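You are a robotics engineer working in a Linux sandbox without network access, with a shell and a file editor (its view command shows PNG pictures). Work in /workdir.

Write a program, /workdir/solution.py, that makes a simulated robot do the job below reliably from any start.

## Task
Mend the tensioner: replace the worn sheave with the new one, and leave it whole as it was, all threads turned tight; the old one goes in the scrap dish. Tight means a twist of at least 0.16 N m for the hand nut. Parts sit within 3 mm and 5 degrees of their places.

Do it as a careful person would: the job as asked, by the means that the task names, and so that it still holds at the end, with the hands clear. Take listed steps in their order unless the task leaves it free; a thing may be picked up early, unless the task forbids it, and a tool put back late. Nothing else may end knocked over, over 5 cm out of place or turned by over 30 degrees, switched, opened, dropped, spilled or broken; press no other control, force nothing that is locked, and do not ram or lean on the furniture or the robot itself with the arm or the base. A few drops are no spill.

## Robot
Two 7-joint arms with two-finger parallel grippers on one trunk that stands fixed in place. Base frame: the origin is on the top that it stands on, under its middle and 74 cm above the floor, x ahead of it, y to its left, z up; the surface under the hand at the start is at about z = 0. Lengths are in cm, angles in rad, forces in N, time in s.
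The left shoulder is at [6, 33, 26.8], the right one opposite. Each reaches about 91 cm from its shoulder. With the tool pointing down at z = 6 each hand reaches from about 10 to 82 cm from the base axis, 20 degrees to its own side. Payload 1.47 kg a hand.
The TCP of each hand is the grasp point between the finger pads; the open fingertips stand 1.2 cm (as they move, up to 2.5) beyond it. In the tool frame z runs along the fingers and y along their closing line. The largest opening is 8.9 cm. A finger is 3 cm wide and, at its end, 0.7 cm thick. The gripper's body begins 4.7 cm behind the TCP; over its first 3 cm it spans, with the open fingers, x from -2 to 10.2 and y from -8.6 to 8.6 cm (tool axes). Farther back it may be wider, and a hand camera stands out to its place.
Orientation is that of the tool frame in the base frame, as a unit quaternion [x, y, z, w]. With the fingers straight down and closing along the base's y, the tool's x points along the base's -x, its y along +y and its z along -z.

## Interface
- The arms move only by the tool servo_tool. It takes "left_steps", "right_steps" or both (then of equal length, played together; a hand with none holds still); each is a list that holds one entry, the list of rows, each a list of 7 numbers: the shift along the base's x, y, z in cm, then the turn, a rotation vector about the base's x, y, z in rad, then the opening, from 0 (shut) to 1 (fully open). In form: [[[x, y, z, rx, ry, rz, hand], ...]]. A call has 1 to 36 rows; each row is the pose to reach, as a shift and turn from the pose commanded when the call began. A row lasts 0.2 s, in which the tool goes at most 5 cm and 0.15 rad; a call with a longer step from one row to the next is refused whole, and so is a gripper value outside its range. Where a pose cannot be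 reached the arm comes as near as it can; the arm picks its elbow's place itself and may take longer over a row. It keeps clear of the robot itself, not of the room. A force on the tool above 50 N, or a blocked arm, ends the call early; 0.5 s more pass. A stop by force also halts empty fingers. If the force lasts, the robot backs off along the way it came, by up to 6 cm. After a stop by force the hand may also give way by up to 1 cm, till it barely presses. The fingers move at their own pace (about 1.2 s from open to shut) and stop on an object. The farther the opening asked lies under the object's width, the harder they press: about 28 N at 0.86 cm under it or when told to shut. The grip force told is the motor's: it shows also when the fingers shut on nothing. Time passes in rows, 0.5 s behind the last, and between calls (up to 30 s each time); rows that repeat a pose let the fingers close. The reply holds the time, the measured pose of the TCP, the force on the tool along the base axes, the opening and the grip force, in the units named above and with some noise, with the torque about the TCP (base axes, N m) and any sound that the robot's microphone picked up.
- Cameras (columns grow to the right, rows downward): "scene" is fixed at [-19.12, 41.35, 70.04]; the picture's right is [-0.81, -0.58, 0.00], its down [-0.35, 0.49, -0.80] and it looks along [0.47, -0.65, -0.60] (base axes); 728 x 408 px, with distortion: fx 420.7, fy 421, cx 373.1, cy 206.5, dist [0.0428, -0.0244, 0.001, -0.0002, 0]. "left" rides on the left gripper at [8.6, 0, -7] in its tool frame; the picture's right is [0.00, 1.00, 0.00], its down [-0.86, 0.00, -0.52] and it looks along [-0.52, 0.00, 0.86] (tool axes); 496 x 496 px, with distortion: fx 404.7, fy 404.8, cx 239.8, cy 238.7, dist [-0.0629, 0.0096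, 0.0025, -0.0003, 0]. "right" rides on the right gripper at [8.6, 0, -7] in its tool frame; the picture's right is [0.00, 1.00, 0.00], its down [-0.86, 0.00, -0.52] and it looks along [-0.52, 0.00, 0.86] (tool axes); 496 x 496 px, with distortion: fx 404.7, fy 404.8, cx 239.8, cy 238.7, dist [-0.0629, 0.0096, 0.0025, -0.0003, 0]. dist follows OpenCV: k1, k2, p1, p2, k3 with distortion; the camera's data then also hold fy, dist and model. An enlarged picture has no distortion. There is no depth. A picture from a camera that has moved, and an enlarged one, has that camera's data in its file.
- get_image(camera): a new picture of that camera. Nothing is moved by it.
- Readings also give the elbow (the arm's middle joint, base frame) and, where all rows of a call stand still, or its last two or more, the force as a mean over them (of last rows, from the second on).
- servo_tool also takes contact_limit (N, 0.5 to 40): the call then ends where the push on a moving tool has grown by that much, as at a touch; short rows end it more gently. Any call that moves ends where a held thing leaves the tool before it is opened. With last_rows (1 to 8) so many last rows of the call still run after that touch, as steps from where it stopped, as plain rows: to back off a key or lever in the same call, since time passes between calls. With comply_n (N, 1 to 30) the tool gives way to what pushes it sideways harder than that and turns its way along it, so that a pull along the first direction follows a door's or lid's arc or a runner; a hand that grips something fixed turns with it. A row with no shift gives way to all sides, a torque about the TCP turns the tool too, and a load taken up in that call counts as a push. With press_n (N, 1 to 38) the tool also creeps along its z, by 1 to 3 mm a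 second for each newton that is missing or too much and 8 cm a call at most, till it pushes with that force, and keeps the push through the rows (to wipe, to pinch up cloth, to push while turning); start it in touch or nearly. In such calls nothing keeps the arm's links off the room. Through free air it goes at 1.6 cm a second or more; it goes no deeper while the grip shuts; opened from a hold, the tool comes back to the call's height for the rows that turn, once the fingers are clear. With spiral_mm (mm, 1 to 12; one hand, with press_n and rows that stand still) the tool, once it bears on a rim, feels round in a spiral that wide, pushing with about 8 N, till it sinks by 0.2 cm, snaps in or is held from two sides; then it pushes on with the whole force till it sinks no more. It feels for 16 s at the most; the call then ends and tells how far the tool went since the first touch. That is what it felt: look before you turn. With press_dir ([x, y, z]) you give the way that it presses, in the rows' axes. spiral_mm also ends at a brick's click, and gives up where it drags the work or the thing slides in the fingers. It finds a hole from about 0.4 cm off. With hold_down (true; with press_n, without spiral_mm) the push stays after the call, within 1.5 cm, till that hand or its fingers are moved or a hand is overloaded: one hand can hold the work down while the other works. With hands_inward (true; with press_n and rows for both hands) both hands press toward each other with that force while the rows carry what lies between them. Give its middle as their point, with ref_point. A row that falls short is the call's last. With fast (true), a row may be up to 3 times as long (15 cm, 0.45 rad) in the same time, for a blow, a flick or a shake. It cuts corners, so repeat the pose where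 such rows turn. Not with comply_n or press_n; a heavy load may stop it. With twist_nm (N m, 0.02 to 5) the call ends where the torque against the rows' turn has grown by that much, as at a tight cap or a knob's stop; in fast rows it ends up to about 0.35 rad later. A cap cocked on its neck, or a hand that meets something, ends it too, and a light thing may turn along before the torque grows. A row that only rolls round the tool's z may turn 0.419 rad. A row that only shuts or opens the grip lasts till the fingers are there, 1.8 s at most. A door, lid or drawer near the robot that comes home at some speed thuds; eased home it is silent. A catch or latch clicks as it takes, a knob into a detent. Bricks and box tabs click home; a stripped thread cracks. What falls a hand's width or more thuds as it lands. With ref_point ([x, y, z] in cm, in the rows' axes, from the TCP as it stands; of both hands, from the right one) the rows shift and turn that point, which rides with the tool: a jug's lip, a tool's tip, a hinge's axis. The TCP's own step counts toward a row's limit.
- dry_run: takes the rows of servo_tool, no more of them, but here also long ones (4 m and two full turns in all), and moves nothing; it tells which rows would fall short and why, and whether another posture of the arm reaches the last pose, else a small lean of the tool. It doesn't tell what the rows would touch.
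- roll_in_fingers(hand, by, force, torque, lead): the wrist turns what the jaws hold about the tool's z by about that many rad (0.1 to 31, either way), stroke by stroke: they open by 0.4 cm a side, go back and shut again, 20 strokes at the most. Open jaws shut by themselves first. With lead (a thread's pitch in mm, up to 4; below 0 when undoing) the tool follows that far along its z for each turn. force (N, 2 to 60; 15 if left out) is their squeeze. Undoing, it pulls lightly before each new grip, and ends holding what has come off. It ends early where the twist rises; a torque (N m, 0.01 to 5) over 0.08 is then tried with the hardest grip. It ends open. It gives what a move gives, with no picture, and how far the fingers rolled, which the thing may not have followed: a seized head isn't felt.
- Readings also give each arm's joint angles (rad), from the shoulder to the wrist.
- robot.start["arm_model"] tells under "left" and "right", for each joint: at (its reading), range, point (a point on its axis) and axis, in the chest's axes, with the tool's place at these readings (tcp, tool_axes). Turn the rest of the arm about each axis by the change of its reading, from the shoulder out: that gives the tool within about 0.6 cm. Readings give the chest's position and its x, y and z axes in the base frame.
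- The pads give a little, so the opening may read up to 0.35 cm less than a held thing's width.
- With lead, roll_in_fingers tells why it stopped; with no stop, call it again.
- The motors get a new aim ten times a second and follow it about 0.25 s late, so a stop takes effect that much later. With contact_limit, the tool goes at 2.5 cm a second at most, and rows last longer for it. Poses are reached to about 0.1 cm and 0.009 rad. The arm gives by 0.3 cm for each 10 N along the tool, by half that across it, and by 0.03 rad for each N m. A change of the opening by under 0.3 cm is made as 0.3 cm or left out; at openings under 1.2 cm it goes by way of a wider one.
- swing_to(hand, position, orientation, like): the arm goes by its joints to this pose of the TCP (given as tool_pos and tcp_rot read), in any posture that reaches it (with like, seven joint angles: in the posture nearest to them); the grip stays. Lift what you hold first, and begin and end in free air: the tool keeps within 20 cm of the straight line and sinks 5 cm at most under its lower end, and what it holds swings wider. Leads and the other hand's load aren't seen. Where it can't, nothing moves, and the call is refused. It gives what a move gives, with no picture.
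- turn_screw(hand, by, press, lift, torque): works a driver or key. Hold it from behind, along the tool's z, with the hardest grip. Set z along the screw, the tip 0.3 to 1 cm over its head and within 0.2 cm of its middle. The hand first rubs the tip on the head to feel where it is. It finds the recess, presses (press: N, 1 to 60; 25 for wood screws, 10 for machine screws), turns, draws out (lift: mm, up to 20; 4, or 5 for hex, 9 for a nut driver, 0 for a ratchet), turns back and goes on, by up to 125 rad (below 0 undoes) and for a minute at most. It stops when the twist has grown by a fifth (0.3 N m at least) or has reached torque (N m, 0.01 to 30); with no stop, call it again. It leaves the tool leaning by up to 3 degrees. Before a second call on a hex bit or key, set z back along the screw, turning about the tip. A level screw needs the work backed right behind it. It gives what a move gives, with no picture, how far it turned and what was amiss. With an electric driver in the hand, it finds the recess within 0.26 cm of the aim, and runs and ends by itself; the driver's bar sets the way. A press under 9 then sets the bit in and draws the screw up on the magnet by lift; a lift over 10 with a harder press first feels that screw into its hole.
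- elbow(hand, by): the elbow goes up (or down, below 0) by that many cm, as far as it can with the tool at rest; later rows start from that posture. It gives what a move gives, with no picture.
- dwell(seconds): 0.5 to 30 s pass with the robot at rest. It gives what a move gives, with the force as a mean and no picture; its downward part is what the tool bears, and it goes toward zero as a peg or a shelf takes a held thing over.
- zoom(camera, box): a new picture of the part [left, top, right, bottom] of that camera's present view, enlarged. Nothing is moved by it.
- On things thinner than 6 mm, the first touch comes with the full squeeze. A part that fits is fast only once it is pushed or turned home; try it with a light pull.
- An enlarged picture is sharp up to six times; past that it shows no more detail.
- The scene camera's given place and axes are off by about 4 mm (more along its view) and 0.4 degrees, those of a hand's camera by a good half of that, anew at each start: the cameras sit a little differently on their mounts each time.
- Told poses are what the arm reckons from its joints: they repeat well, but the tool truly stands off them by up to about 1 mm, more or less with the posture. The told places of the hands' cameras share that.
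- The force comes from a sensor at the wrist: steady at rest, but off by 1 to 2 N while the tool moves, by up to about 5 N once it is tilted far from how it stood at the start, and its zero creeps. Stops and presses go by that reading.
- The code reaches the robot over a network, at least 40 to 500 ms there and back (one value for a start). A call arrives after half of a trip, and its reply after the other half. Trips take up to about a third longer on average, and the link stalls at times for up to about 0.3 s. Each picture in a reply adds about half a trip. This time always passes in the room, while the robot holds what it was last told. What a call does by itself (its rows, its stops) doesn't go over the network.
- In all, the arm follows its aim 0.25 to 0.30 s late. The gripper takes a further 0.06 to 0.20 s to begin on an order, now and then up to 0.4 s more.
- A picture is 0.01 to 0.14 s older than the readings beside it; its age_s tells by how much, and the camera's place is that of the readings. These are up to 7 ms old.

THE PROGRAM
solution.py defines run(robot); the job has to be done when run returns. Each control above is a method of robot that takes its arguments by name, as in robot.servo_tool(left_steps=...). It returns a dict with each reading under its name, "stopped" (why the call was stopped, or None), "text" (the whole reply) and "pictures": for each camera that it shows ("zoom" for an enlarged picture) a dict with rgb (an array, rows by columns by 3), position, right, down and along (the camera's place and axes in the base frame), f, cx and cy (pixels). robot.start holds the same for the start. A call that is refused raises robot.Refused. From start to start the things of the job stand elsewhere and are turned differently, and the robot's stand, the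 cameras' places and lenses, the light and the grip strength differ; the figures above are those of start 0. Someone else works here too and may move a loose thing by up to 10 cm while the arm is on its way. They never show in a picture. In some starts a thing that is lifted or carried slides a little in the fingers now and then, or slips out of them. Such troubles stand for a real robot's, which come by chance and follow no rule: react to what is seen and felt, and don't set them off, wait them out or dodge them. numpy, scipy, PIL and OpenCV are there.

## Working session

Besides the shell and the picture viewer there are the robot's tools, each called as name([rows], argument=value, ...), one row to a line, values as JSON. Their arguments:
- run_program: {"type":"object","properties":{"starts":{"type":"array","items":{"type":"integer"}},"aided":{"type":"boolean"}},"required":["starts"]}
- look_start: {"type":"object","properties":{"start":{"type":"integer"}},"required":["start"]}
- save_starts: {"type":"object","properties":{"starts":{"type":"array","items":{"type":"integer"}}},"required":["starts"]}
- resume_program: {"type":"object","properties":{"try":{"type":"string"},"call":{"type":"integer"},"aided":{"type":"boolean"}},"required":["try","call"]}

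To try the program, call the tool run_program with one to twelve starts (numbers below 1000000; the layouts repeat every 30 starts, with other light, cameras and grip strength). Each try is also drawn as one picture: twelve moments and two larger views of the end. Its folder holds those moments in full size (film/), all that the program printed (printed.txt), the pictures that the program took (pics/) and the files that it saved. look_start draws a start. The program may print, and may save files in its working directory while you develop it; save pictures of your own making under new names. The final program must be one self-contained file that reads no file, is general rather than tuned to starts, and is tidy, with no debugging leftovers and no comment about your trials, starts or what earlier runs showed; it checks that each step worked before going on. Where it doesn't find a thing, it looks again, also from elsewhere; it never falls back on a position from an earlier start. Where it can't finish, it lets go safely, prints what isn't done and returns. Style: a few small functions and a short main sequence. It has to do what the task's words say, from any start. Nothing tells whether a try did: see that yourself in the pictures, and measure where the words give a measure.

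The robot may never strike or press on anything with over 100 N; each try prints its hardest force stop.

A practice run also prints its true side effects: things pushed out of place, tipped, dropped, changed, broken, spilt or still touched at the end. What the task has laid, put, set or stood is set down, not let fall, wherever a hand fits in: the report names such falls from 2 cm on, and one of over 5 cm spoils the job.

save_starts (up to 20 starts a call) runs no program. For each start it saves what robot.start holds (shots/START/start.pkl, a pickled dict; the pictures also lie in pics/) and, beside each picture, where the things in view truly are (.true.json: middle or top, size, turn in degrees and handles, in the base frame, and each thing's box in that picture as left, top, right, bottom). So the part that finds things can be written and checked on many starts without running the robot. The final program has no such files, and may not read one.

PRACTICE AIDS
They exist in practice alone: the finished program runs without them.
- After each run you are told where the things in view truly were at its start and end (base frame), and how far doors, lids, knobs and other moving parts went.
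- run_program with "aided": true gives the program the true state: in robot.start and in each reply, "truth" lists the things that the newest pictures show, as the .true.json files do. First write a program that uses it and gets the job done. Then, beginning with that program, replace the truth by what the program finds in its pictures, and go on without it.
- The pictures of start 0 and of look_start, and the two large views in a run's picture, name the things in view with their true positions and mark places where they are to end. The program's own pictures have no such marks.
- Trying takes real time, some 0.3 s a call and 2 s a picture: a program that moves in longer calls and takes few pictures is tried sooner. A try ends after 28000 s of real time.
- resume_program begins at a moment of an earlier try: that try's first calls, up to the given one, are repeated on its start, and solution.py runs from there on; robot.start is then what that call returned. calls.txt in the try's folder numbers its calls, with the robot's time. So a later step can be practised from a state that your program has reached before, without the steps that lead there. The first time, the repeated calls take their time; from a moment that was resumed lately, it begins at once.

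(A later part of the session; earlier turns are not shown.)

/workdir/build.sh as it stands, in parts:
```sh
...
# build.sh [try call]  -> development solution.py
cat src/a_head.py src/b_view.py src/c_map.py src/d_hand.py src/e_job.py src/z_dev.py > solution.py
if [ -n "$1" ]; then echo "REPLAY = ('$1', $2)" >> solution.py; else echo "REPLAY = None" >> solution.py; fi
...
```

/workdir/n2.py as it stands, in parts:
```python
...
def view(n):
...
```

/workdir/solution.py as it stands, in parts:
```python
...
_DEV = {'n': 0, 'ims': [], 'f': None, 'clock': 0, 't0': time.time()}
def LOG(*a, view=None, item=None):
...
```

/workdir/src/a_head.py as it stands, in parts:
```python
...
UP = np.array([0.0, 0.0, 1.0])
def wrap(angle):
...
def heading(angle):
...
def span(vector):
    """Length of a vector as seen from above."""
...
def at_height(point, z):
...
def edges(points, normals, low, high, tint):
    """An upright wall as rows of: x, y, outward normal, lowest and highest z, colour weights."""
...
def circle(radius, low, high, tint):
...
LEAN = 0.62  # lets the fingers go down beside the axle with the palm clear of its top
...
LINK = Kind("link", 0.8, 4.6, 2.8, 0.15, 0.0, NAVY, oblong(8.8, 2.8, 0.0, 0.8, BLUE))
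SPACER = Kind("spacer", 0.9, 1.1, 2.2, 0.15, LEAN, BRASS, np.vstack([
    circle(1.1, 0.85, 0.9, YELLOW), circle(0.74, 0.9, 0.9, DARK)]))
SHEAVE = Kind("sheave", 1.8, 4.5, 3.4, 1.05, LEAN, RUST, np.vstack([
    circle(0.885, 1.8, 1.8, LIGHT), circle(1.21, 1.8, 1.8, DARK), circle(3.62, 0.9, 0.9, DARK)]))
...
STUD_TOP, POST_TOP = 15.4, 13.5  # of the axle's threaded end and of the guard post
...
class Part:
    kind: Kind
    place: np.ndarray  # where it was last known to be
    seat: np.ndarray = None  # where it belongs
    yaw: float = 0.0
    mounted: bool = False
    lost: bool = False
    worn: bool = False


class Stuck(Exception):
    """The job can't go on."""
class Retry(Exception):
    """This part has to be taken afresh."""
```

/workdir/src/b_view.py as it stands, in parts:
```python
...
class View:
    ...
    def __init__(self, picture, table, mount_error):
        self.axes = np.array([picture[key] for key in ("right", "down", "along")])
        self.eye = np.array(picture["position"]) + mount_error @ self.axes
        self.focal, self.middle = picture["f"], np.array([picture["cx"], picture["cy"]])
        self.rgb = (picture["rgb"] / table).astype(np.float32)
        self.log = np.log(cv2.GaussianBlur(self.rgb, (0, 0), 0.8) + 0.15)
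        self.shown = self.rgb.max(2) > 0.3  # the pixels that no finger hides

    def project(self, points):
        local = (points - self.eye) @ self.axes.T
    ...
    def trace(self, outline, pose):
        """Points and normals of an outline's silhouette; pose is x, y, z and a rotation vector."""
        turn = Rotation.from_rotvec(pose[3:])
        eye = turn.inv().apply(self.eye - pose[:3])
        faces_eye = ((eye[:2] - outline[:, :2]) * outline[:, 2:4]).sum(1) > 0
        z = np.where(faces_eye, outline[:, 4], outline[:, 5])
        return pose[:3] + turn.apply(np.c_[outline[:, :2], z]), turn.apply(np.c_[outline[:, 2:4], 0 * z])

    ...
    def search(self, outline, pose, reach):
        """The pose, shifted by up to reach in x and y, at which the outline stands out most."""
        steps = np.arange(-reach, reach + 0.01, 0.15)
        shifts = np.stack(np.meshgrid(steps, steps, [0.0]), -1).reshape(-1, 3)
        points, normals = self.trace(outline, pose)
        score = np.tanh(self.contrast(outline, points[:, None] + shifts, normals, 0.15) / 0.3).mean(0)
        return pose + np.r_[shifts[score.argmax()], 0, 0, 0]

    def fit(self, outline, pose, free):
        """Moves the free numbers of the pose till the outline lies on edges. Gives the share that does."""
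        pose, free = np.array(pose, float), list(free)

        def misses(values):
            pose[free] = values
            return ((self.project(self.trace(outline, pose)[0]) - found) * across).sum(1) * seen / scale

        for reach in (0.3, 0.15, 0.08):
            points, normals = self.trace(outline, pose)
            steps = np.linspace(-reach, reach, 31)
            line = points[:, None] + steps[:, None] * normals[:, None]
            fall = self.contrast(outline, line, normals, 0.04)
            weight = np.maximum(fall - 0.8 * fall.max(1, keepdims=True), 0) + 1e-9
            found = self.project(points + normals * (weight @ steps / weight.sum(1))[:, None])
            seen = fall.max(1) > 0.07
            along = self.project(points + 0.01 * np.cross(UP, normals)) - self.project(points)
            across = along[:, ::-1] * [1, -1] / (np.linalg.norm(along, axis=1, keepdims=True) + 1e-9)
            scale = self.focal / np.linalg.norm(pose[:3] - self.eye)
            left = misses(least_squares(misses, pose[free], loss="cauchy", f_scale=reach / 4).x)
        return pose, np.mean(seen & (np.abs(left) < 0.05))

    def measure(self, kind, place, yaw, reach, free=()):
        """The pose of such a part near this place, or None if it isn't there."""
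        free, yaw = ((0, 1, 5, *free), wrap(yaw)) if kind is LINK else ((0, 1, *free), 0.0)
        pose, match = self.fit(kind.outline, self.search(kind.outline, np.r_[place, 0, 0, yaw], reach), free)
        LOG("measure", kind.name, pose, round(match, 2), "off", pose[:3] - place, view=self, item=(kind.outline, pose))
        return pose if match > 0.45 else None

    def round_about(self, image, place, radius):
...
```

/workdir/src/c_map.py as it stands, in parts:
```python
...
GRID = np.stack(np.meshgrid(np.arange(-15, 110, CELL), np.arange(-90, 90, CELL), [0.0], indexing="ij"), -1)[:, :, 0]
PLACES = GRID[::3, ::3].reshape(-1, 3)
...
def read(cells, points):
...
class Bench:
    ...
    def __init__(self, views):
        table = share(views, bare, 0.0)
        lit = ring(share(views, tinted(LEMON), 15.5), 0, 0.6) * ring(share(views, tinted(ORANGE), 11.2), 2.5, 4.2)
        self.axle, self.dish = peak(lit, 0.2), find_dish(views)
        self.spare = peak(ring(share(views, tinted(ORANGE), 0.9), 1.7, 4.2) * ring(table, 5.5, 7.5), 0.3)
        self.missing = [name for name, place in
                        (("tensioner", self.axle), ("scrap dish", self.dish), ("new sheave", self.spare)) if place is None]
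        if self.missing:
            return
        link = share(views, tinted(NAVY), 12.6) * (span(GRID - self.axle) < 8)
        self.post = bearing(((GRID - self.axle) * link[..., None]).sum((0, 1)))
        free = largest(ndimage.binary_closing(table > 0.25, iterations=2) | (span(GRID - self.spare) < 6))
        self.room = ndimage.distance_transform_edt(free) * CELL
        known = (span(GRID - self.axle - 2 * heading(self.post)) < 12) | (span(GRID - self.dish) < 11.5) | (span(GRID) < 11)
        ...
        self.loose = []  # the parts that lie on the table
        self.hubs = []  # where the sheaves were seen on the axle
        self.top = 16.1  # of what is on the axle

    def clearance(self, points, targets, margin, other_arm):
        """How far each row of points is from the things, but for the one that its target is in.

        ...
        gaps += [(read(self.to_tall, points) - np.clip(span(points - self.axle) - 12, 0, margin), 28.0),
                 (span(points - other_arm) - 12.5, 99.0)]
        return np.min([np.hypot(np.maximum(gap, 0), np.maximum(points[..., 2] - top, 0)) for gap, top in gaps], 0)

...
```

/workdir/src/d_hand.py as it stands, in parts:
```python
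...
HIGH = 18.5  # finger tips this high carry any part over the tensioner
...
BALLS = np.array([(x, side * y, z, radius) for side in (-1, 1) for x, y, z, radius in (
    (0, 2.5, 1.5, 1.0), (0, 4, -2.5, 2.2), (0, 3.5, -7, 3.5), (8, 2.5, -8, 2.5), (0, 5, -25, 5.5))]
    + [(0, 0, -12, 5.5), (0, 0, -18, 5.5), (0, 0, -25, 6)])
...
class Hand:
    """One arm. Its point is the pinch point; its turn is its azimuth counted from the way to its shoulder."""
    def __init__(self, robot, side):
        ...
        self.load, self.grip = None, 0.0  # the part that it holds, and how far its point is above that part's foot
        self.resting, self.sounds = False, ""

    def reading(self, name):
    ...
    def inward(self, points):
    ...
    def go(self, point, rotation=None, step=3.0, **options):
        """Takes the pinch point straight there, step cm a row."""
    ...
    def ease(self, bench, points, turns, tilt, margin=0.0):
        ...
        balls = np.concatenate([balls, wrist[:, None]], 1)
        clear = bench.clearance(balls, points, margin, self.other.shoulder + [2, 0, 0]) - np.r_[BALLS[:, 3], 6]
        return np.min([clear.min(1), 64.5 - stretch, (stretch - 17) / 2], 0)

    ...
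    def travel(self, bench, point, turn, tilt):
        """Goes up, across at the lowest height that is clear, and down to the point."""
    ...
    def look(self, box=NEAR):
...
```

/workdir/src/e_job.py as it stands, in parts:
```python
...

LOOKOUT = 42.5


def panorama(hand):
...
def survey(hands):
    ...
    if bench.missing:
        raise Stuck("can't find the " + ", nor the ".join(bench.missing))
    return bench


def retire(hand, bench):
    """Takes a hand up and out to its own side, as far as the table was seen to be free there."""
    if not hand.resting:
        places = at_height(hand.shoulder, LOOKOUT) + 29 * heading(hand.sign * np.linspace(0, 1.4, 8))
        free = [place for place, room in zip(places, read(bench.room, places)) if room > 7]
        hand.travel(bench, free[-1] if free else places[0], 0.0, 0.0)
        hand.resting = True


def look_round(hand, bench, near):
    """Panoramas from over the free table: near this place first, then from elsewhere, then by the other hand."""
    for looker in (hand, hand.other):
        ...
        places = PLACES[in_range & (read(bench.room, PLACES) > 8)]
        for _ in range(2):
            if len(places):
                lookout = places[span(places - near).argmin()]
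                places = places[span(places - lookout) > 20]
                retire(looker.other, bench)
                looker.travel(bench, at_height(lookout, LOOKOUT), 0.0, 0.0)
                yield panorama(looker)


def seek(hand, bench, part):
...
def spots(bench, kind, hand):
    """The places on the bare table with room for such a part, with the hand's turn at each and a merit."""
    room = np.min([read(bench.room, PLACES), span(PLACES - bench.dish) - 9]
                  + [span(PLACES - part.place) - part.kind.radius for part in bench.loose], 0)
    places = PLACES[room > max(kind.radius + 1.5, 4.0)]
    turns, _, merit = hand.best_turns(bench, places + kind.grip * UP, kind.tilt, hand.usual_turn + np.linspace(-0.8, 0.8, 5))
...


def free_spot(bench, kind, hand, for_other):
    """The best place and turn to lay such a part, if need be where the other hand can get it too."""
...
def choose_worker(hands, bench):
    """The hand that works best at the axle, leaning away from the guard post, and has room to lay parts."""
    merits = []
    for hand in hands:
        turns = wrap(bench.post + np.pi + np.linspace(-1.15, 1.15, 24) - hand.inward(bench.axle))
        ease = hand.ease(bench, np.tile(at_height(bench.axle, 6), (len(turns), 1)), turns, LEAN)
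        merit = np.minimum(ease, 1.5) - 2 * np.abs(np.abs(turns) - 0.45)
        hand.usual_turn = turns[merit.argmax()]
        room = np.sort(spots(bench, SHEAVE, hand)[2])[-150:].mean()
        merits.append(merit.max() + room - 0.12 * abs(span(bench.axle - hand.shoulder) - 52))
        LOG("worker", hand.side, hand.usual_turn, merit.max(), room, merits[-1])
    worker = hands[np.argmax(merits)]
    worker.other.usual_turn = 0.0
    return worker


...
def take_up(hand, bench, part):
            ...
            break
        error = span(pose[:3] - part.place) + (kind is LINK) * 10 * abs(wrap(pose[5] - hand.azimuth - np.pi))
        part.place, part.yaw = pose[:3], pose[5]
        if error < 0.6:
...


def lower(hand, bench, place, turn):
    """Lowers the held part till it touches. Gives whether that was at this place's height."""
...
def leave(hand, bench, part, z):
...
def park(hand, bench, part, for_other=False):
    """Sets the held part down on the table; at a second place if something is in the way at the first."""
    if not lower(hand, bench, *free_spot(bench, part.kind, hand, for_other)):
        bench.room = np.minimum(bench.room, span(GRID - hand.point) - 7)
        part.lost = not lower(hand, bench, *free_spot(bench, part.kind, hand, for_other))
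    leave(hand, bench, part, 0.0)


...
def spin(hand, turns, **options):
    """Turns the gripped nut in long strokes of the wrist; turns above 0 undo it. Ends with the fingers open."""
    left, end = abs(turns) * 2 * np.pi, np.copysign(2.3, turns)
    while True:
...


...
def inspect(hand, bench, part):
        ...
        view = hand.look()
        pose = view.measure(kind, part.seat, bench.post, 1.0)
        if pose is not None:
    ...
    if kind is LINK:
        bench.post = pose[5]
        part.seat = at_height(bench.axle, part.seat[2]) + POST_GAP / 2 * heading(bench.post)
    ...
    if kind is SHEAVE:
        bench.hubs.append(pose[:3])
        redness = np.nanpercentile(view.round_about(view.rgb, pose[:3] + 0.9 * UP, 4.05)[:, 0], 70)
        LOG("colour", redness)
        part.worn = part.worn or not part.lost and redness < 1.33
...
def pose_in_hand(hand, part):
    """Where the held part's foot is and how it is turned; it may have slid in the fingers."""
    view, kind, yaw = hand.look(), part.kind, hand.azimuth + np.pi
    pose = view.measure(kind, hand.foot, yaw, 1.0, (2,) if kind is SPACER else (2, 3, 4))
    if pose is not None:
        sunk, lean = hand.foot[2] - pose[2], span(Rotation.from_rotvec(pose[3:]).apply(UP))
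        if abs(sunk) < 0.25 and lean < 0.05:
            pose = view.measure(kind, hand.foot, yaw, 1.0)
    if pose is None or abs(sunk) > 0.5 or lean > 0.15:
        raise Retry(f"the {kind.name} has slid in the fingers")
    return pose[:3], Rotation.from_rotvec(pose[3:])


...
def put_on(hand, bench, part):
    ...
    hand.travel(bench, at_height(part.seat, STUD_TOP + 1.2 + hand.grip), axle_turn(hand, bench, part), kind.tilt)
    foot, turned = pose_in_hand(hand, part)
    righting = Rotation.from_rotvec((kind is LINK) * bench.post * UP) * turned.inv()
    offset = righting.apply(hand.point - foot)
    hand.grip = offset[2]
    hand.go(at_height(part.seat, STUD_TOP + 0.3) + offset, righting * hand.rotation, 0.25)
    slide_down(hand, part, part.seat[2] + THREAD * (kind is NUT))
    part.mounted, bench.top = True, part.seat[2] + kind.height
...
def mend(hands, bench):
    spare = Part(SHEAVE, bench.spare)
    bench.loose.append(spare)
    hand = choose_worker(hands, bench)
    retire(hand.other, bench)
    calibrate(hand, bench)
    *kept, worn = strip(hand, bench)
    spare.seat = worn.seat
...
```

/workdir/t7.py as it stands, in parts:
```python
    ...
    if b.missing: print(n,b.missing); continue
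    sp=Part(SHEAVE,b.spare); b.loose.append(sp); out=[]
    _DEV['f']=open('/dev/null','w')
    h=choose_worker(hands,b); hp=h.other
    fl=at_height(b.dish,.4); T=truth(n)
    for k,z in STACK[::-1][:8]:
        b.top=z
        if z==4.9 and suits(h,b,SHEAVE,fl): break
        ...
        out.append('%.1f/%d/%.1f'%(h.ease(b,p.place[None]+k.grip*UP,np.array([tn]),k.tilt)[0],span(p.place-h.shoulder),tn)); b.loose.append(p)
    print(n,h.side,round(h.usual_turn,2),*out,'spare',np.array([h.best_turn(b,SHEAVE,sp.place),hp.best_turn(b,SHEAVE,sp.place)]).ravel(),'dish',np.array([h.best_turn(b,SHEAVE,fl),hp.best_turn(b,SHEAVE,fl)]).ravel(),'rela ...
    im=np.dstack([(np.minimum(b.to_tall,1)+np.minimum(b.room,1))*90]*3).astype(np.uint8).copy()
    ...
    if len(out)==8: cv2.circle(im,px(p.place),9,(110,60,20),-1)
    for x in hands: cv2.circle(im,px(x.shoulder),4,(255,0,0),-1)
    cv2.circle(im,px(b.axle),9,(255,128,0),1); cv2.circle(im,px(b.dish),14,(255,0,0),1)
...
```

View /workdir/tmp/a.png

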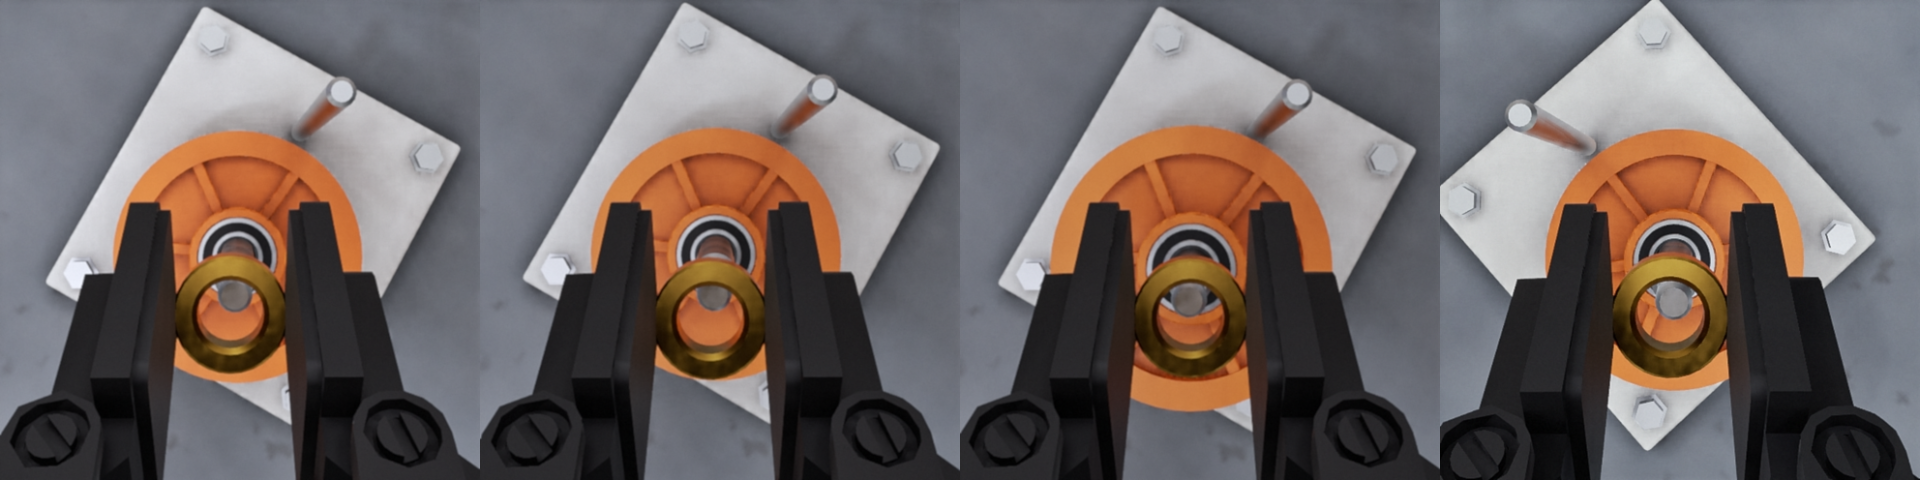

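```bash
cd /workdir && python3 - <<'EOF'
def sub(p,a,b):
    s=open(p).read(); assert s.count(a)==1,(p,a,s.count(a)); open(p,'w').write(s.replace(a,b))
sub('src/b_view.py','''    def measure(self, kind, place, yaw, reach, free=()):
        """The pose of such a part near this place, or None if it isn't there."""
        free, yaw = ((0, 1, 5, *free), wrap(yaw)) if kind is LINK else ((0, 1, *free), 0.0)
        pose, match = self.fit(kind.outline, self.search(kind.outline, np.r_[place, 0, 0, yaw], reach), free)
        LOG("measure", kind.name, pose, round(match, 2), "off", pose[:3] - place, view=self, item=(kind.outline, pose))
        return pose if match > 0.45 else None
''','''    def measure(self, kind, place, yaw, reach):
        """The pose of such a part near this place and at its height, or None if it isn't there.

        Notes as the excess how far off that pose, along the line of sight, the part's size puts it.
        """
        start = self.search(kind.outline, np.r_[place, wrap(yaw) * (kind is LINK)], reach)
        pose, match = self.fit(kind.outline, start, 4 if kind is LINK else 3)
        LOG("measure", kind.name, pose, round(match, 2), "off", pose[:3] - place, view=self, item=(kind.outline, pose.copy()))
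        sight = pose[:3] - self.eye
        self.excess = sight * (pose[2] - place[2]) / sight[2]
        pose[:3] -= self.excess
        return pose if match > 0.5 and abs(self.excess[2]) < 1.5 else None
''')
sub('src/b_view.py','''pose is x, y, z and a rotation vector."""
        turn = Rotation.from_rotvec(pose[3:])''','''pose is x, y, z and yaw."""
        turn = Rotation.from_rotvec(pose[3] * UP)''')
sub('src/b_view.py','np.r_[shifts[score.argmax()], 0, 0, 0]','np.r_[shifts[score.argmax()], 0]')
sub('src/b_view.py','''        """Moves the free numbers of the pose till the outline lies on edges. Gives the share that does."""
        pose, free = np.array(pose, float), list(free)

        def misses(values):
            pose[free] = values''','''        """Changes the pose's first free numbers till the outline lies on edges. Gives the share that does."""
        pose = np.array(pose, float)

        def misses(values):
            pose[:free] = values''')
sub('src/b_view.py','least_squares(misses, pose[free], loss','least_squares(misses, pose[:free].copy(), loss')
sub('src/b_view.py','''        self.shown = self.rgb.max(2) > 0.3  # the pixels that no finger hides
''','''        self.shown = self.rgb.max(2) > 0.3  # the pixels that no finger hides
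        self.excess = np.zeros(3)
''')
sub('src/a_head.py','''    worn: bool = False
''','''    worn: bool = False
    doubted: bool = False  # whether it seemed to have slid in the fingers at the last look
''')
sub('src/c_map.py','''                 (span(points - other_arm) - 12.5, 99.0)]''','''                 (np.min([span(points - middle) for middle in other_arm], 0) - 12.5, 99.0)]''')
sub('src/d_hand.py','''        clear = bench.clearance(balls, points, margin, self.other.shoulder + [2, 0, 0]) - np.r_[BALLS[:, 3], 6]
''','''        other_arm = np.linspace(self.other.shoulder + [2, 0, 0], self.other.home, 3)
        clear = bench.clearance(balls, points, margin, other_arm) - np.r_[BALLS[:, 3], 6]
''')
sub('src/d_hand.py','''        self.resting, self.sounds = False, ""
''','''        self.home, self.resting, self.sounds = None, False, ""
''')
e='src/e_job.py'
sub(e,'''        raise Stuck("can't find the " + ", nor the ".join(bench.missing))
    return bench


def retire(hand, bench):
    """Takes a hand up and out to its own side, as far as the table was seen to be free there."""
    if not hand.resting:
        places = at_height(hand.shoulder, LOOKOUT) + 29 * heading(hand.sign * np.linspace(0, 1.4, 8))
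        free = [place for place, room in zip(places, read(bench.room, places)) if room > 7]
        hand.travel(bench, free[-1] if free else places[0], 0.0, 0.0)
        hand.resting = True
''','''        raise Stuck("can't find the " + ", nor the ".join(bench.missing))
    return bench


def choose_home(hand, bench):
    """A place for the idle hand: up and out to its own side, as far as the table was seen to be free there."""
    places = at_height(hand.shoulder, LOOKOUT) + 29 * heading(hand.sign * np.linspace(0, 1.4, 8))
    return places[np.flatnonzero(np.r_[True, read(bench.room, places[1:]) > 7])[-1]]


def retire(hand, bench):
    if not hand.resting:
        hand.travel(bench, hand.home, 0.0, 0.0)
        hand.resting = True
''')
sub(e,'''    merits = []
    for hand in hands:
        turns = wrap(bench.post + np.pi + np.linspace(-1.15, 1.15, 24) - hand.inward(bench.axle))
        ease = hand.ease(bench, np.tile(at_height(bench.axle, 6), (len(turns), 1)), turns, LEAN)
        merit = np.minimum(ease, 1.5) - 2 * np.abs(np.abs(turns) - 0.45)
        hand.usual_turn = turns[merit.argmax()]
        room = np.sort(spots(bench, SHEAVE, hand)[2])[-150:].mean()
        merits.append(merit.max() + room - 0.12 * abs(span(bench.axle - hand.shoulder) - 52))
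        LOG("worker", hand.side, hand.usual_turn, merit.max(), room, merits[-1])
''','''    merits = []
    low, high = (np.tile(at_height(bench.axle, z), (31, 1)) for z in (6.0, HIGH))
    for hand in hands:
        turns = wrap(bench.post + np.pi + np.linspace(-1.5, 1.5, 31) - hand.inward(bench.axle))
        leaning = np.minimum(hand.ease(bench, low, turns, LEAN), hand.ease(bench, high, turns, LEAN))
        merit = np.minimum(leaning, 2.0) - np.abs(np.abs(turns) - 0.45)
        hand.usual_turn = turns[merit.argmax()]
        upright = hand.ease(bench, high, np.linspace(-STROKE, STROKE, 31), 0.0).min()
        room = np.sort(spots(bench, SHEAVE, hand)[2])[-150:].mean()
        merits.append(merit.max() + 2 * min(upright, 2.0) + room)
        LOG("worker", hand.side, hand.usual_turn, leaning[merit.argmax()], merit.max(), upright, room, merits[-1])
''')
sub(e,'''LOOKOUT = 42.5
''','''LOOKOUT = 42.5
STROKE = 2.3  # the wrist turns the nut this far to either side
''')
sub(e,'np.copysign(2.3, turns)','np.copysign(STROKE, turns)')
sub(e,'''        error = span(pose[:3] - part.place) + (kind is LINK) * 10 * abs(wrap(pose[5] - hand.azimuth - np.pi))
        part.place, part.yaw = pose[:3], pose[5]''','''        error = span(pose[:3] - part.place) + (kind is LINK) * 10 * abs(wrap(pose[3] - hand.azimuth - np.pi))
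        part.place, part.yaw = pose[:3], pose[3]''')
sub(e,'''    if not lower(hand, bench, *free_spot(bench, part.kind, hand, for_other)):
        bench.room = np.minimum(bench.room, span(GRID - hand.point) - 7)
        part.lost = not lower(hand, bench, *free_spot(bench, part.kind, hand, for_other))
    leave(hand, bench, part, 0.0)
''','''    for _ in range(2):
        place, turn = free_spot(bench, part.kind, hand, for_other)
        bench.shunned.append(place)
        part.lost = not lower(hand, bench, place, turn)
        if not part.lost:
            bench.shunned.pop()
            break
    leave(hand, bench, part, 0.0)
''')
sub(e,'''    room = np.min([read(bench.room, PLACES), span(PLACES - bench.dish) - 9]
                  + [span''','''    room = np.min([read(bench.room, PLACES), span(PLACES - bench.dish) - 9]
                  + [span(PLACES - place) - 4 for place in bench.shunned]
                  + [span''')
sub('src/c_map.py','''        self.hubs = []''','''        self.shunned = []  # places where a part couldn't be laid
        self.hubs = []''')
sub(e,'''        pose = view.measure(kind, part.seat, bench.post, 1.0)''','''        pose = view.measure(kind, part.seat, bench.post, 0.45)''')
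sub(e,'''        bench.post = pose[5]''','''        bench.post = pose[3]''')
sub(e,'''        bench.hubs.append(pose[:3])
''','''        bench.hubs.append(pose[:3])
        hand.mount_error = hand.mount_error - view.axes @ view.excess
''')
sub(e,'''    view, kind, yaw = hand.look(), part.kind, hand.azimuth + np.pi
    pose = view.measure(kind, hand.foot, yaw, 1.0, (2,) if kind is SPACER else (2, 3, 4))
    if pose is not None:
        sunk, lean = hand.foot[2] - pose[2], span(Rotation.from_rotvec(pose[3:]).apply(UP))
        if abs(sunk) < 0.25 and lean < 0.05:
            pose = view.measure(kind, hand.foot, yaw, 1.0)
    if pose is None or abs(sunk) > 0.5 or lean > 0.15:
        raise Retry(f"the {kind.name} has slid in the fingers")
    return pose[:3], Rotation.from_rotvec(pose[3:])
''','''    view, gripped = hand.look(), np.r_[hand.foot, hand.azimuth + np.pi]
    pose = view.measure(part.kind, gripped[:3], gripped[3], 0.0)
    as_gripped = pose is not None and abs(view.excess[2]) < 0.45
    part.doubted = not as_gripped and not part.doubted
    if part.doubted:
        raise Retry(f"the {part.kind.name} has slid in the fingers")
    return pose if as_gripped else gripped
''')
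sub(e,'''    """Where the held part's foot is and how it is turned; it may have slid in the fingers."""''','''    """The held part's pose. If it seems to have slid it is to be taken afresh, but not twice running."""''')
sub(e,'''    foot, turned = pose_in_hand(hand, part)
    righting = Rotation.from_rotvec((kind is LINK) * bench.post * UP) * turned.inv()
    offset = righting.apply(hand.point - foot)
    hand.grip = offset[2]
    hand.go(at_height(part.seat, STUD_TOP + 0.3) + offset, righting * hand.rotation, 0.25)
''','''    pose = pose_in_hand(hand, part)
    righting = Rotation.from_rotvec((kind is LINK) * (bench.post - pose[3]) * UP)
    hand.go(at_height(part.seat, STUD_TOP + 0.3) + righting.apply(hand.point - pose[:3]), righting * hand.rotation, 0.25)
''')
sub(e,'''    bench.loose.append(spare)
    hand = choose_worker(hands, bench)
''','''    bench.loose.append(spare)
    for hand in hands:
        hand.home = choose_home(hand, bench)
    hand = choose_worker(hands, bench)
''')
sub('t7.py','''    sp=Part(SHEAVE,b.spare); b.loose.append(sp); out=[]
    _DEV['f']=open('/dev/null','w')
    h=choose_worker(hands,b); hp=h.other
''','''    sp=Part(SHEAVE,b.spare); b.loose.append(sp); out=[]
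    for x in hands: x.home=choose_home(x,b)
    _DEV['f']=sys.stdout
    h=choose_worker(hands,b); hp=h.other
    _DEV['f']=open('/dev/null','w')
''')
sub('t7.py',"for x,k in((b.axle,'thread cap'),(b.dish,'scrap dish'))])","for x,k in((b.axle,'thread cap'),(b.dish,'scrap dish')) if k in T])")
sub('t7.py',"    for x in hands: cv2.circle(im,px(x.shoulder),4,(255,0,0),-1)","    for x in hands: cv2.line(im,px(x.shoulder),px(x.home),(255,0,0) if x is h else (0,0,0),3)")
EOF
./build.sh; cat > x4.py <<'EOF'

def _run(robot):
    hands = [Hand(robot, "left"), Hand(robot, "right")]
    hands[0].other, hands[1].other = hands[::-1]
    b = survey(hands)
    print(b.axle, b.dish, b.spare, b.post)
EOF
cat x4.py >> solution.py; grep -n "pose\[5\]\|pose\[3:\]" src/*.py
```

```text
(no output)
```

run_program(starts=[2,8,10,11,15,16,18,19,20,21,23,24])

```text
start 2: the program ran to its end; ended at 54 s after 36 calls; force stops 0; side effects: none; picture: runs/024_start2/film.png
truly, at the start (base frame, cm): line sheave middle [28.0, -25.0, 3.1], turned -90.0 degrees; new sheave middle [19.0, -3.0, 0.9], turned 35.0 degrees; line sheave middle [28.0, -25.0, 8.5], turned -90.0 degrees; line sheave middle [28.0, -25.0, 11.2], turned -90.0 degrees; guard link middle [30.8, -25.0, 12.4], turned -90.0 degrees; hand nut middle [28.0, -25.0, 13.7], turned -90.0 degrees; thread cap middle [28.0, -25.0, 15.3], turned -90.0 degrees; worn sheave middle [28.0, -25.0, 5.8], turned -90.0 degrees; scrap dish inside top [29.0, -60.0, 0.4], turned -90.0 degrees; leaflet middle [52.7, -11.1, 13.3], turned -105.0 degrees; scrap dish middle [29.0, -60.0, 1.5], turned -90.0 degrees
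truly, at the end (base frame, cm): line sheave middle [28.0, -25.0, 3.1], turned -90.0 degrees; new sheave middle [19.0, -3.0, 0.9], turned 35.0 degrees; line sheave middle [28.0, -25.0, 8.5], turned -90.0 degrees; line sheave middle [28.0, -25.0, 11.2], turned -90.0 degrees; guard link middle [30.8, -25.0, 12.4], turned -90.0 degrees; hand nut middle [28.0, -25.0, 13.7], turned -90.0 degrees; thread cap middle [28.0, -25.0, 15.3], turned -90.0 degrees; worn sheave middle [28.0, -25.0, 5.8], turned -90.0 degrees; scrap dish inside top [29.0, -60.0, 0.4], turned -90.0 degrees; leaflet middle [52.7, -11.1, 13.3], turned -105.0 degrees
[ 28. -25.   0.] [ 29. -60.   0.] [18.5 -3.   0. ] 0.004883247731176125

start 8: the program ran to its end; ended at 50 s after 36 calls; force stops 0; side effects: none; picture: runs/024_start8/film.png
truly, at the start (base frame, cm): line sheave middle [23.0, -15.0, 3.1], turned -90.0 degrees; line sheave middle [23.0, -15.0, 8.5], turned -90.0 degrees; line sheave middle [23.0, -15.0, 11.2], turned -90.0 degrees; guard link middle [25.8, -15.0, 12.4], turned -90.0 degrees; hand nut middle [23.0, -15.0, 13.7], turned -90.0 degrees; thread cap middle [23.0, -15.0, 15.3], turned -90.0 degrees; worn sheave middle [23.0, -15.0, 5.8], turned -90.0 degrees; scrap dish inside top [24.0, -50.0, 0.4], turned -90.0 degrees; leaflet middle [46.9, -27.9, 13.3], turned -80.0 degrees; scrap dish middle [24.0, -50.0, 1.5], turned -90.0 degrees
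truly, at the end (base frame, cm): line sheave middle [23.0, -15.0, 3.1], turned -90.0 degrees; new sheave middle [16.3, 0.4, 0.9], turned 99.0 degrees; line sheave middle [23.0, -15.0, 8.5], turned -90.0 degrees; line sheave middle [23.0, -15.0, 11.2], turned -90.0 degrees; guard link middle [25.8, -15.0, 12.4], turned -90.0 degrees; hand nut middle [23.0, -15.0, 13.7], turned -90.0 degrees; thread cap middle [23.0, -15.0, 15.3], turned -90.0 degrees; worn sheave middle [23.0, -15.0, 5.8], turned -90.0 degrees; scrap dish inside top [24.0, -50.0, 0.4], turned -90.0 degrees; leaflet middle [46.9, -27.9, 13.3], turned -80.0 degrees
[ 23. -15.   0.] [ 24. -50.   0.] [16.5  0.5  0. ] 0.03225790239770716

start 10: the program ran to its end; ended at 51 s after 36 calls; force stops 0; side effects: none; picture: runs/024_start10/film.png
truly, at the start (base frame, cm): line sheave middle [28.0, -20.0, 3.1], turned -90.0 degrees; line sheave middle [28.0, -20.0, 8.5], turned -90.0 degrees; line sheave middle [28.0, -20.0, 11.2], turned -90.0 degrees; guard link middle [30.8, -20.0, 12.4], turned -90.0 degrees; hand nut middle [28.0, -20.0, 13.7], turned -90.0 degrees; thread cap middle [28.0, -20.0, 15.3], turned -90.0 degrees; worn sheave middle [28.0, -20.0, 5.8], turned -90.0 degrees; scrap dish inside top [29.0, -55.0, 0.4], turned -90.0 degrees; leaflet middle [53.8, -15.6, 13.3], turned -96.0 degrees; scrap dish middle [29.0, -55.0, 1.5], turned -90.0 degrees
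truly, at the end (base frame, cm): line sheave middle [28.0, -20.0, 3.1], turned -90.0 degrees; new sheave middle [16.5, 6.1, 0.9], turned 72.0 degrees; line sheave middle [28.0, -20.0, 8.5], turned -90.0 degrees; line sheave middle [28.0, -20.0, 11.2], turned -90.0 degrees; guard link middle [30.8, -20.0, 12.4], turned -90.0 degrees; hand nut middle [28.0, -20.0, 13.7], turned -90.0 degrees; thread cap middle [28.0, -20.0, 15.3], turned -90.0 degrees; worn sheave middle [28.0, -20.0, 5.8], turned -90.0 degrees; scrap dish inside top [29.0, -55.0, 0.4], turned -90.0 degrees; leaflet middle [53.8, -15.6, 13.3], turned -96.0 degrees
[ 28.  -19.5   0. ] [ 29. -55.   0.] [17.   6.5  0. ] -0.06134420552881436

start 11: the program ran to its end; ended at 48 s after 36 calls; force stops 0; side effects: none; picture: runs/024_start11/film.png
truly, at the start (base frame, cm): line sheave middle [23.0, -5.0, 3.1], turned -90.0 degrees; new sheave middle [16.3, 7.3, 0.9], turned -64.0 degrees; line sheave middle [23.0, -5.0, 8.5], turned -90.0 degrees; line sheave middle [23.0, -5.0, 11.2], turned -90.0 degrees; guard link middle [25.8, -5.0, 12.4], turned -90.0 degrees; hand nut middle [23.0, -5.0, 13.7], turned -90.0 degrees; thread cap middle [23.0, -5.0, 15.3], turned -90.0 degrees; worn sheave middle [23.0, -5.0, 5.8], turned -90.0 degrees; scrap dish inside top [24.0, -40.0, 0.4], turned -90.0 degrees; leaflet middle [47.8, -6.8, 13.3], turned -104.0 degrees; scrap dish middle [24.0, -40.0, 1.5], turned -90.0 degrees
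truly, at the end (base frame, cm): line sheave middle [23.0, -5.0, 3.1], turned -90.0 degrees; new sheave middle [16.3, 7.3, 0.9], turned -64.0 degrees; line sheave middle [23.0, -5.0, 8.5], turned -90.0 degrees; line sheave middle [23.0, -5.0, 11.2], turned -90.0 degrees; guard link middle [25.8, -5.0, 12.4], turned -90.0 degrees; hand nut middle [23.0, -5.0, 13.7], turned -90.0 degrees; thread cap middle [23.0, -5.0, 15.3], turned -90.0 degrees; worn sheave middle [23.0, -5.0, 5.8], turned -90.0 degrees; scrap dish inside top [24.0, -40.0, 0.4], turned -90.0 degrees; leaflet middle [47.8, -6.8, 13.3], turned -104.0 degrees
[23. -5.  0.] [ 23.5 -40.    0. ] [16.   7.5  0. ] 0.011189766467538885

start 15: the program ran to its end; ended at 48 s after 36 calls; force stops 0; side effects: none; picture: runs/024_start15/film.png
truly, at the start (base frame, cm): line sheave middle [55.0, 2.0, 3.1], turned 180.0 degrees; new sheave middle [74.9, 14.9, 0.9], turned -102.0 degrees; line sheave middle [55.0, 2.0, 8.5], turned -180.0 degrees; line sheave middle [55.0, 2.0, 11.2], turned -180.0 degrees; guard link middle [55.0, -0.8, 12.4], turned -180.0 degrees; hand nut middle [55.0, 2.0, 13.7], turned -180.0 degrees; thread cap middle [55.0, 2.0, 15.3], turned -180.0 degrees; worn sheave middle [55.0, 2.0, 5.8], turned -180.0 degrees; scrap dish inside top [20.0, 1.0, 0.4], turned -180.0 degrees; leaflet middle [58.2, -27.2, 13.3], turned -166.0 degrees
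truly, at the end (base frame, cm): line sheave middle [55.0, 2.0, 3.1], turned 180.0 degrees; new sheave middle [74.9, 14.9, 0.9], turned -102.0 degrees; line sheave middle [55.0, 2.0, 8.5], turned -180.0 degrees; line sheave middle [55.0, 2.0, 11.2], turned -180.0 degrees; guard link middle [55.0, -0.8, 12.4], turned -180.0 degrees; hand nut middle [55.0, 2.0, 13.7], turned -180.0 degrees; thread cap middle [55.0, 2.0, 15.3], turned -180.0 degrees; worn sheave middle [55.0, 2.0, 5.8], turned -180.0 degrees; scrap dish inside top [20.0, 1.0, 0.4], turned -180.0 degrees
[55.  2.  0.] [20.  1.  0.] [75. 15.  0.] -1.5803802574869343

start 16: the program ran to its end; ended at 55 s after 36 calls; force stops 0; side effects: none; picture: runs/024_start16/film.png
truly, at the start (base frame, cm): line sheave middle [28.0, -10.0, 3.1], turned -90.0 degrees; new sheave middle [32.0, 26.7, 0.9], turned -153.0 degrees; line sheave middle [28.0, -10.0, 8.5], turned -90.0 degrees; line sheave middle [28.0, -10.0, 11.2], turned -90.0 degrees; guard link middle [30.8, -10.0, 12.4], turned -90.0 degrees; hand nut middle [28.0, -10.0, 13.7], turned -90.0 degrees; thread cap middle [28.0, -10.0, 15.3], turned -90.0 degrees; worn sheave middle [28.0, -10.0, 5.8], turned -90.0 degrees; scrap dish inside top [29.0, -45.0, 0.4], turned -90.0 degrees; leaflet middle [52.5, -22.4, 13.3], turned -85.0 degrees; scrap dish middle [29.0, -45.0, 1.5], turned -90.0 degrees
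truly, at the end (base frame, cm): line sheave middle [28.0, -10.0, 3.1], turned -90.0 degrees; new sheave middle [32.0, 26.7, 0.9], turned -153.0 degrees; line sheave middle [28.0, -10.0, 8.5], turned -90.0 degrees; line sheave middle [28.0, -10.0, 11.2], turned -90.0 degrees; guard link middle [30.8, -10.0, 12.4], turned -90.0 degrees; hand nut middle [28.0, -10.0, 13.7], turned -90.0 degrees; thread cap middle [28.0, -10.0, 15.3], turned -90.0 degrees; worn sheave middle [28.0, -10.0, 5.8], turned -90.0 degrees; scrap dish inside top [29.0, -45.0, 0.4], turned -90.0 degrees; leaflet middle [52.5, -22.4, 13.3], turned -85.0 degrees
[ 28. -10.   0.] [ 29.  -45.5   0. ] [32.  26.5  0. ] 0.03185289542906562

start 18: the program ran to its end; ended at 50 s after 36 calls; force stops 0; side effects: none; picture: runs/024_start18/film.png
truly, at the start (base frame, cm): line sheave middle [23.0, -20.0, 3.1], turned -90.0 degrees; new sheave middle [24.7, 1.8, 0.9], turned 168.0 degrees; line sheave middle [23.0, -20.0, 8.5], turned -90.0 degrees; line sheave middle [23.0, -20.0, 11.2], turned -90.0 degrees; guard link middle [25.8, -20.0, 12.4], turned -90.0 degrees; hand nut middle [23.0, -20.0, 13.7], turned -90.0 degrees; thread cap middle [23.0, -20.0, 15.3], turned -90.0 degrees; worn sheave middle [23.0, -20.0, 5.8], turned -90.0 degrees; leaflet middle [49.8, -28.0, 13.3], turned -90.0 degrees
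truly, at the end (base frame, cm): line sheave middle [23.0, -20.0, 3.1], turned -90.0 degrees; new sheave middle [24.7, 1.8, 0.9], turned 168.0 degrees; line sheave middle [23.0, -20.0, 8.5], turned -90.0 degrees; line sheave middle [23.0, -20.0, 11.2], turned -90.0 degrees; guard link middle [25.8, -20.0, 12.4], turned -90.0 degrees; hand nut middle [23.0, -20.0, 13.7], turned -90.0 degrees; thread cap middle [23.0, -20.0, 15.3], turned -90.0 degrees; worn sheave middle [23.0, -20.0, 5.8], turned -90.0 degrees; scrap dish inside top [24.0, -55.0, 0.4], turned -90.0 degrees; leaflet middle [49.8, -28.0, 13.3], turned -90.0 degrees
[ 23.  -20.5   0. ] [ 24.  -55.5   0. ] [24.5  1.5  0. ] 0.0735691654920362

start 19: the program ran to its end; ended at 52 s after 36 calls; force stops 0; side effects: none; picture: runs/024_start19/film.png
truly, at the start (base frame, cm): line sheave middle [55.0, 2.0, 3.1], turned -180.0 degrees; new sheave middle [70.6, 12.7, 0.9], turned -60.0 degrees; line sheave middle [55.0, 2.0, 8.5], turned -180.0 degrees; line sheave middle [55.0, 2.0, 11.2], turned -180.0 degrees; guard link middle [55.0, -0.8, 12.4], turned -180.0 degrees; hand nut middle [55.0, 2.0, 13.7], turned -180.0 degrees; thread cap middle [55.0, 2.0, 15.3], turned -180.0 degrees; worn sheave middle [55.0, 2.0, 5.8], turned -180.0 degrees; scrap dish inside top [20.0, 1.0, 0.4], turned -180.0 degrees; scrap dish middle [20.0, 1.0, 1.5], turned -180.0 degrees
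truly, at the end (base frame, cm): line sheave middle [55.0, 2.0, 3.1], turned -180.0 degrees; new sheave middle [70.6, 12.7, 0.9], turned -60.0 degrees; line sheave middle [55.0, 2.0, 8.5], turned -180.0 degrees; line sheave middle [55.0, 2.0, 11.2], turned -180.0 degrees; guard link middle [55.0, -0.8, 12.4], turned -180.0 degrees; hand nut middle [55.0, 2.0, 13.7], turned -180.0 degrees; thread cap middle [55.0, 2.0, 15.3], turned -180.0 degrees; worn sheave middle [55.0, 2.0, 5.8], turned -180.0 degrees; scrap dish inside top [20.0, 1.0, 0.4], turned -180.0 degrees
[55.  2.  0.] [19.5  1.   0. ] [70.5 12.5  0. ] -1.5924570743898263

start 20: the program ran to its end; ended at 59 s after 36 calls; force stops 0; side effects: none; picture: runs/024_start20/film.png
truly, at the start (base frame, cm): line sheave middle [23.0, -5.0, 3.1], turned -90.0 degrees; new sheave middle [25.5, 7.6, 0.9], turned 92.0 degrees; line sheave middle [23.0, -5.0, 8.5], turned -90.0 degrees; line sheave middle [23.0, -5.0, 11.2], turned -90.0 degrees; guard link middle [25.8, -5.0, 12.4], turned -90.0 degrees; hand nut middle [23.0, -5.0, 13.7], turned -90.0 degrees; thread cap middle [23.0, -5.0, 15.3], turned -90.0 degrees; worn sheave middle [23.0, -5.0, 5.8], turned -90.0 degrees; scrap dish inside top [24.0, -40.0, 0.4], turned -90.0 degrees; leaflet middle [52.7, -17.7, 13.3], turned -86.0 degrees; scrap dish middle [24.0, -40.0, 1.5], turned -90.0 degrees
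truly, at the end (base frame, cm): line sheave middle [23.0, -5.0, 3.1], turned -90.0 degrees; new sheave middle [25.5, 7.6, 0.9], turned 92.0 degrees; line sheave middle [23.0, -5.0, 8.5], turned -90.0 degrees; line sheave middle [23.0, -5.0, 11.2], turned -90.0 degrees; guard link middle [25.8, -5.0, 12.4], turned -90.0 degrees; hand nut middle [23.0, -5.0, 13.7], turned -90.0 degrees; thread cap middle [23.0, -5.0, 15.3], turned -90.0 degrees; worn sheave middle [23.0, -5.0, 5.8], turned -90.0 degrees; scrap dish inside top [24.0, -40.0, 0.4], turned -90.0 degrees
[23. -5.  0.] [ 23.5 -40.5   0. ] [26.  8.  0.] -0.05559686065430496

start 21: the program ran to its end; ended at 64 s after 36 calls; force stops 0; side effects: none; picture: runs/024_start21/film.png
truly, at the start (base frame, cm): line sheave middle [23.0, -5.0, 3.1], turned -90.0 degrees; new sheave middle [24.7, 11.6, 0.9], turned 114.0 degrees; line sheave middle [23.0, -5.0, 8.5], turned -90.0 degrees; line sheave middle [23.0, -5.0, 11.2], turned -90.0 degrees; guard link middle [25.8, -5.0, 12.4], turned -90.0 degrees; hand nut middle [23.0, -5.0, 13.7], turned -90.0 degrees; thread cap middle [23.0, -5.0, 15.3], turned -90.0 degrees; worn sheave middle [23.0, -5.0, 5.8], turned -90.0 degrees; scrap dish inside top [24.0, -40.0, 0.4], turned -90.0 degrees; leaflet middle [52.8, -13.0, 13.3], turned -94.0 degrees; scrap dish middle [24.0, -40.0, 1.5], turned -90.0 degrees
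truly, at the end (base frame, cm): line sheave middle [23.0, -5.0, 3.1], turned -90.0 degrees; new sheave middle [24.7, 11.6, 0.9], turned 114.0 degrees; line sheave middle [23.0, -5.0, 8.5], turned -90.0 degrees; line sheave middle [23.0, -5.0, 11.2], turned -90.0 degrees; guard link middle [25.8, -5.0, 12.4], turned -90.0 degrees; hand nut middle [23.0, -5.0, 13.7], turned -90.0 degrees; thread cap middle [23.0, -5.0, 15.3], turned -90.0 degrees; worn sheave middle [23.0, -5.0, 5.8], turned -90.0 degrees; scrap dish inside top [24.0, -40.0, 0.4], turned -90.0 degrees; leaflet middle [52.8, -13.0, 13.3], turned -94.0 degrees
[23. -5.  0.] [ 23.5 -40.    0. ] [24.5 11.5  0. ] -0.02254146838192373

start 23: the program ran to its end; ended at 49 s after 36 calls; force stops 0; side effects: none; picture: runs/024_start23/film.png
truly, at the start (base frame, cm): line sheave middle [23.0, -10.0, 3.1], turned -90.0 degrees; new sheave middle [28.7, 7.9, 0.9], turned 13.0 degrees; line sheave middle [23.0, -10.0, 8.5], turned -90.0 degrees; line sheave middle [23.0, -10.0, 11.2], turned -90.0 degrees; guard link middle [25.8, -10.0, 12.4], turned -90.0 degrees; hand nut middle [23.0, -10.0, 13.7], turned -90.0 degrees; thread cap middle [23.0, -10.0, 15.3], turned -90.0 degrees; worn sheave middle [23.0, -10.0, 5.8], turned -90.0 degrees; scrap dish inside top [24.0, -45.0, 0.4], turned -90.0 degrees; leaflet middle [52.9, -10.9, 13.3], turned -89.0 degrees; scrap dish middle [24.0, -45.0, 1.5], turned -90.0 degrees
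truly, at the end (base frame, cm): line sheave middle [23.0, -10.0, 3.1], turned -90.0 degrees; new sheave middle [28.7, 7.9, 0.9], turned 13.0 degrees; line sheave middle [23.0, -10.0, 8.5], turned -90.0 degrees; line sheave middle [23.0, -10.0, 11.2], turned -90.0 degrees; guard link middle [25.8, -10.0, 12.4], turned -90.0 degrees; hand nut middle [23.0, -10.0, 13.7], turned -90.0 degrees; thread cap middle [23.0, -10.0, 15.3], turned -90.0 degrees; worn sheave middle [23.0, -10.0, 5.8], turned -90.0 degrees; scrap dish inside top [24.0, -45.0, 0.4], turned -90.0 degrees; leaflet middle [52.9, -10.9, 13.3], turned -89.0 degrees
[ 23. -10.   0.] [ 24. -45.   0.] [29.  8.  0.] -0.029210854665701183

start 24: the program ran to its end; ended at 53 s after 36 calls; force stops 0; side effects: none; picture: runs/024_start24/film.png
truly, at the start (base frame, cm): line sheave middle [23.0, -10.0, 3.1], turned -90.0 degrees; new sheave middle [33.8, 3.5, 0.9], turned -35.0 degrees; line sheave middle [23.0, -10.0, 8.5], turned -90.0 degrees; line sheave middle [23.0, -10.0, 11.2], turned -90.0 degrees; guard link middle [25.8, -10.0, 12.4], turned -90.0 degrees; hand nut middle [23.0, -10.0, 13.7], turned -90.0 degrees; thread cap middle [23.0, -10.0, 15.3], turned -90.0 degrees; worn sheave middle [23.0, -10.0, 5.8], turned -90.0 degrees; scrap dish inside top [24.0, -45.0, 0.4], turned -90.0 degrees; leaflet middle [52.8, -13.7, 13.3], turned -90.0 degrees; scrap dish middle [24.0, -45.0, 1.5], turned -90.0 degrees
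truly, at the end (base frame, cm): line sheave middle [23.0, -10.0, 3.1], turned -90.0 degrees; new sheave middle [33.8, 3.5, 0.9], turned -35.0 degrees; line sheave middle [23.0, -10.0, 8.5], turned -90.0 degrees; line sheave middle [23.0, -10.0, 11.2], turned -90.0 degrees; guard link middle [25.8, -10.0, 12.4], turned -90.0 degrees; hand nut middle [23.0, -10.0, 13.7], turned -90.0 degrees; thread cap middle [23.0, -10.0, 15.3], turned -90.0 degrees; worn sheave middle [23.0, -10.0, 5.8], turned -90.0 degrees; scrap dish inside top [24.0, -45.0, 0.4], turned -90.0 degrees; leaflet middle [52.8, -13.7, 13.3], turned -90.0 degrees
[ 23. -10.   0.] [ 24. -45.   0.] [34.   3.5  0. ] -0.05432128812918215
```

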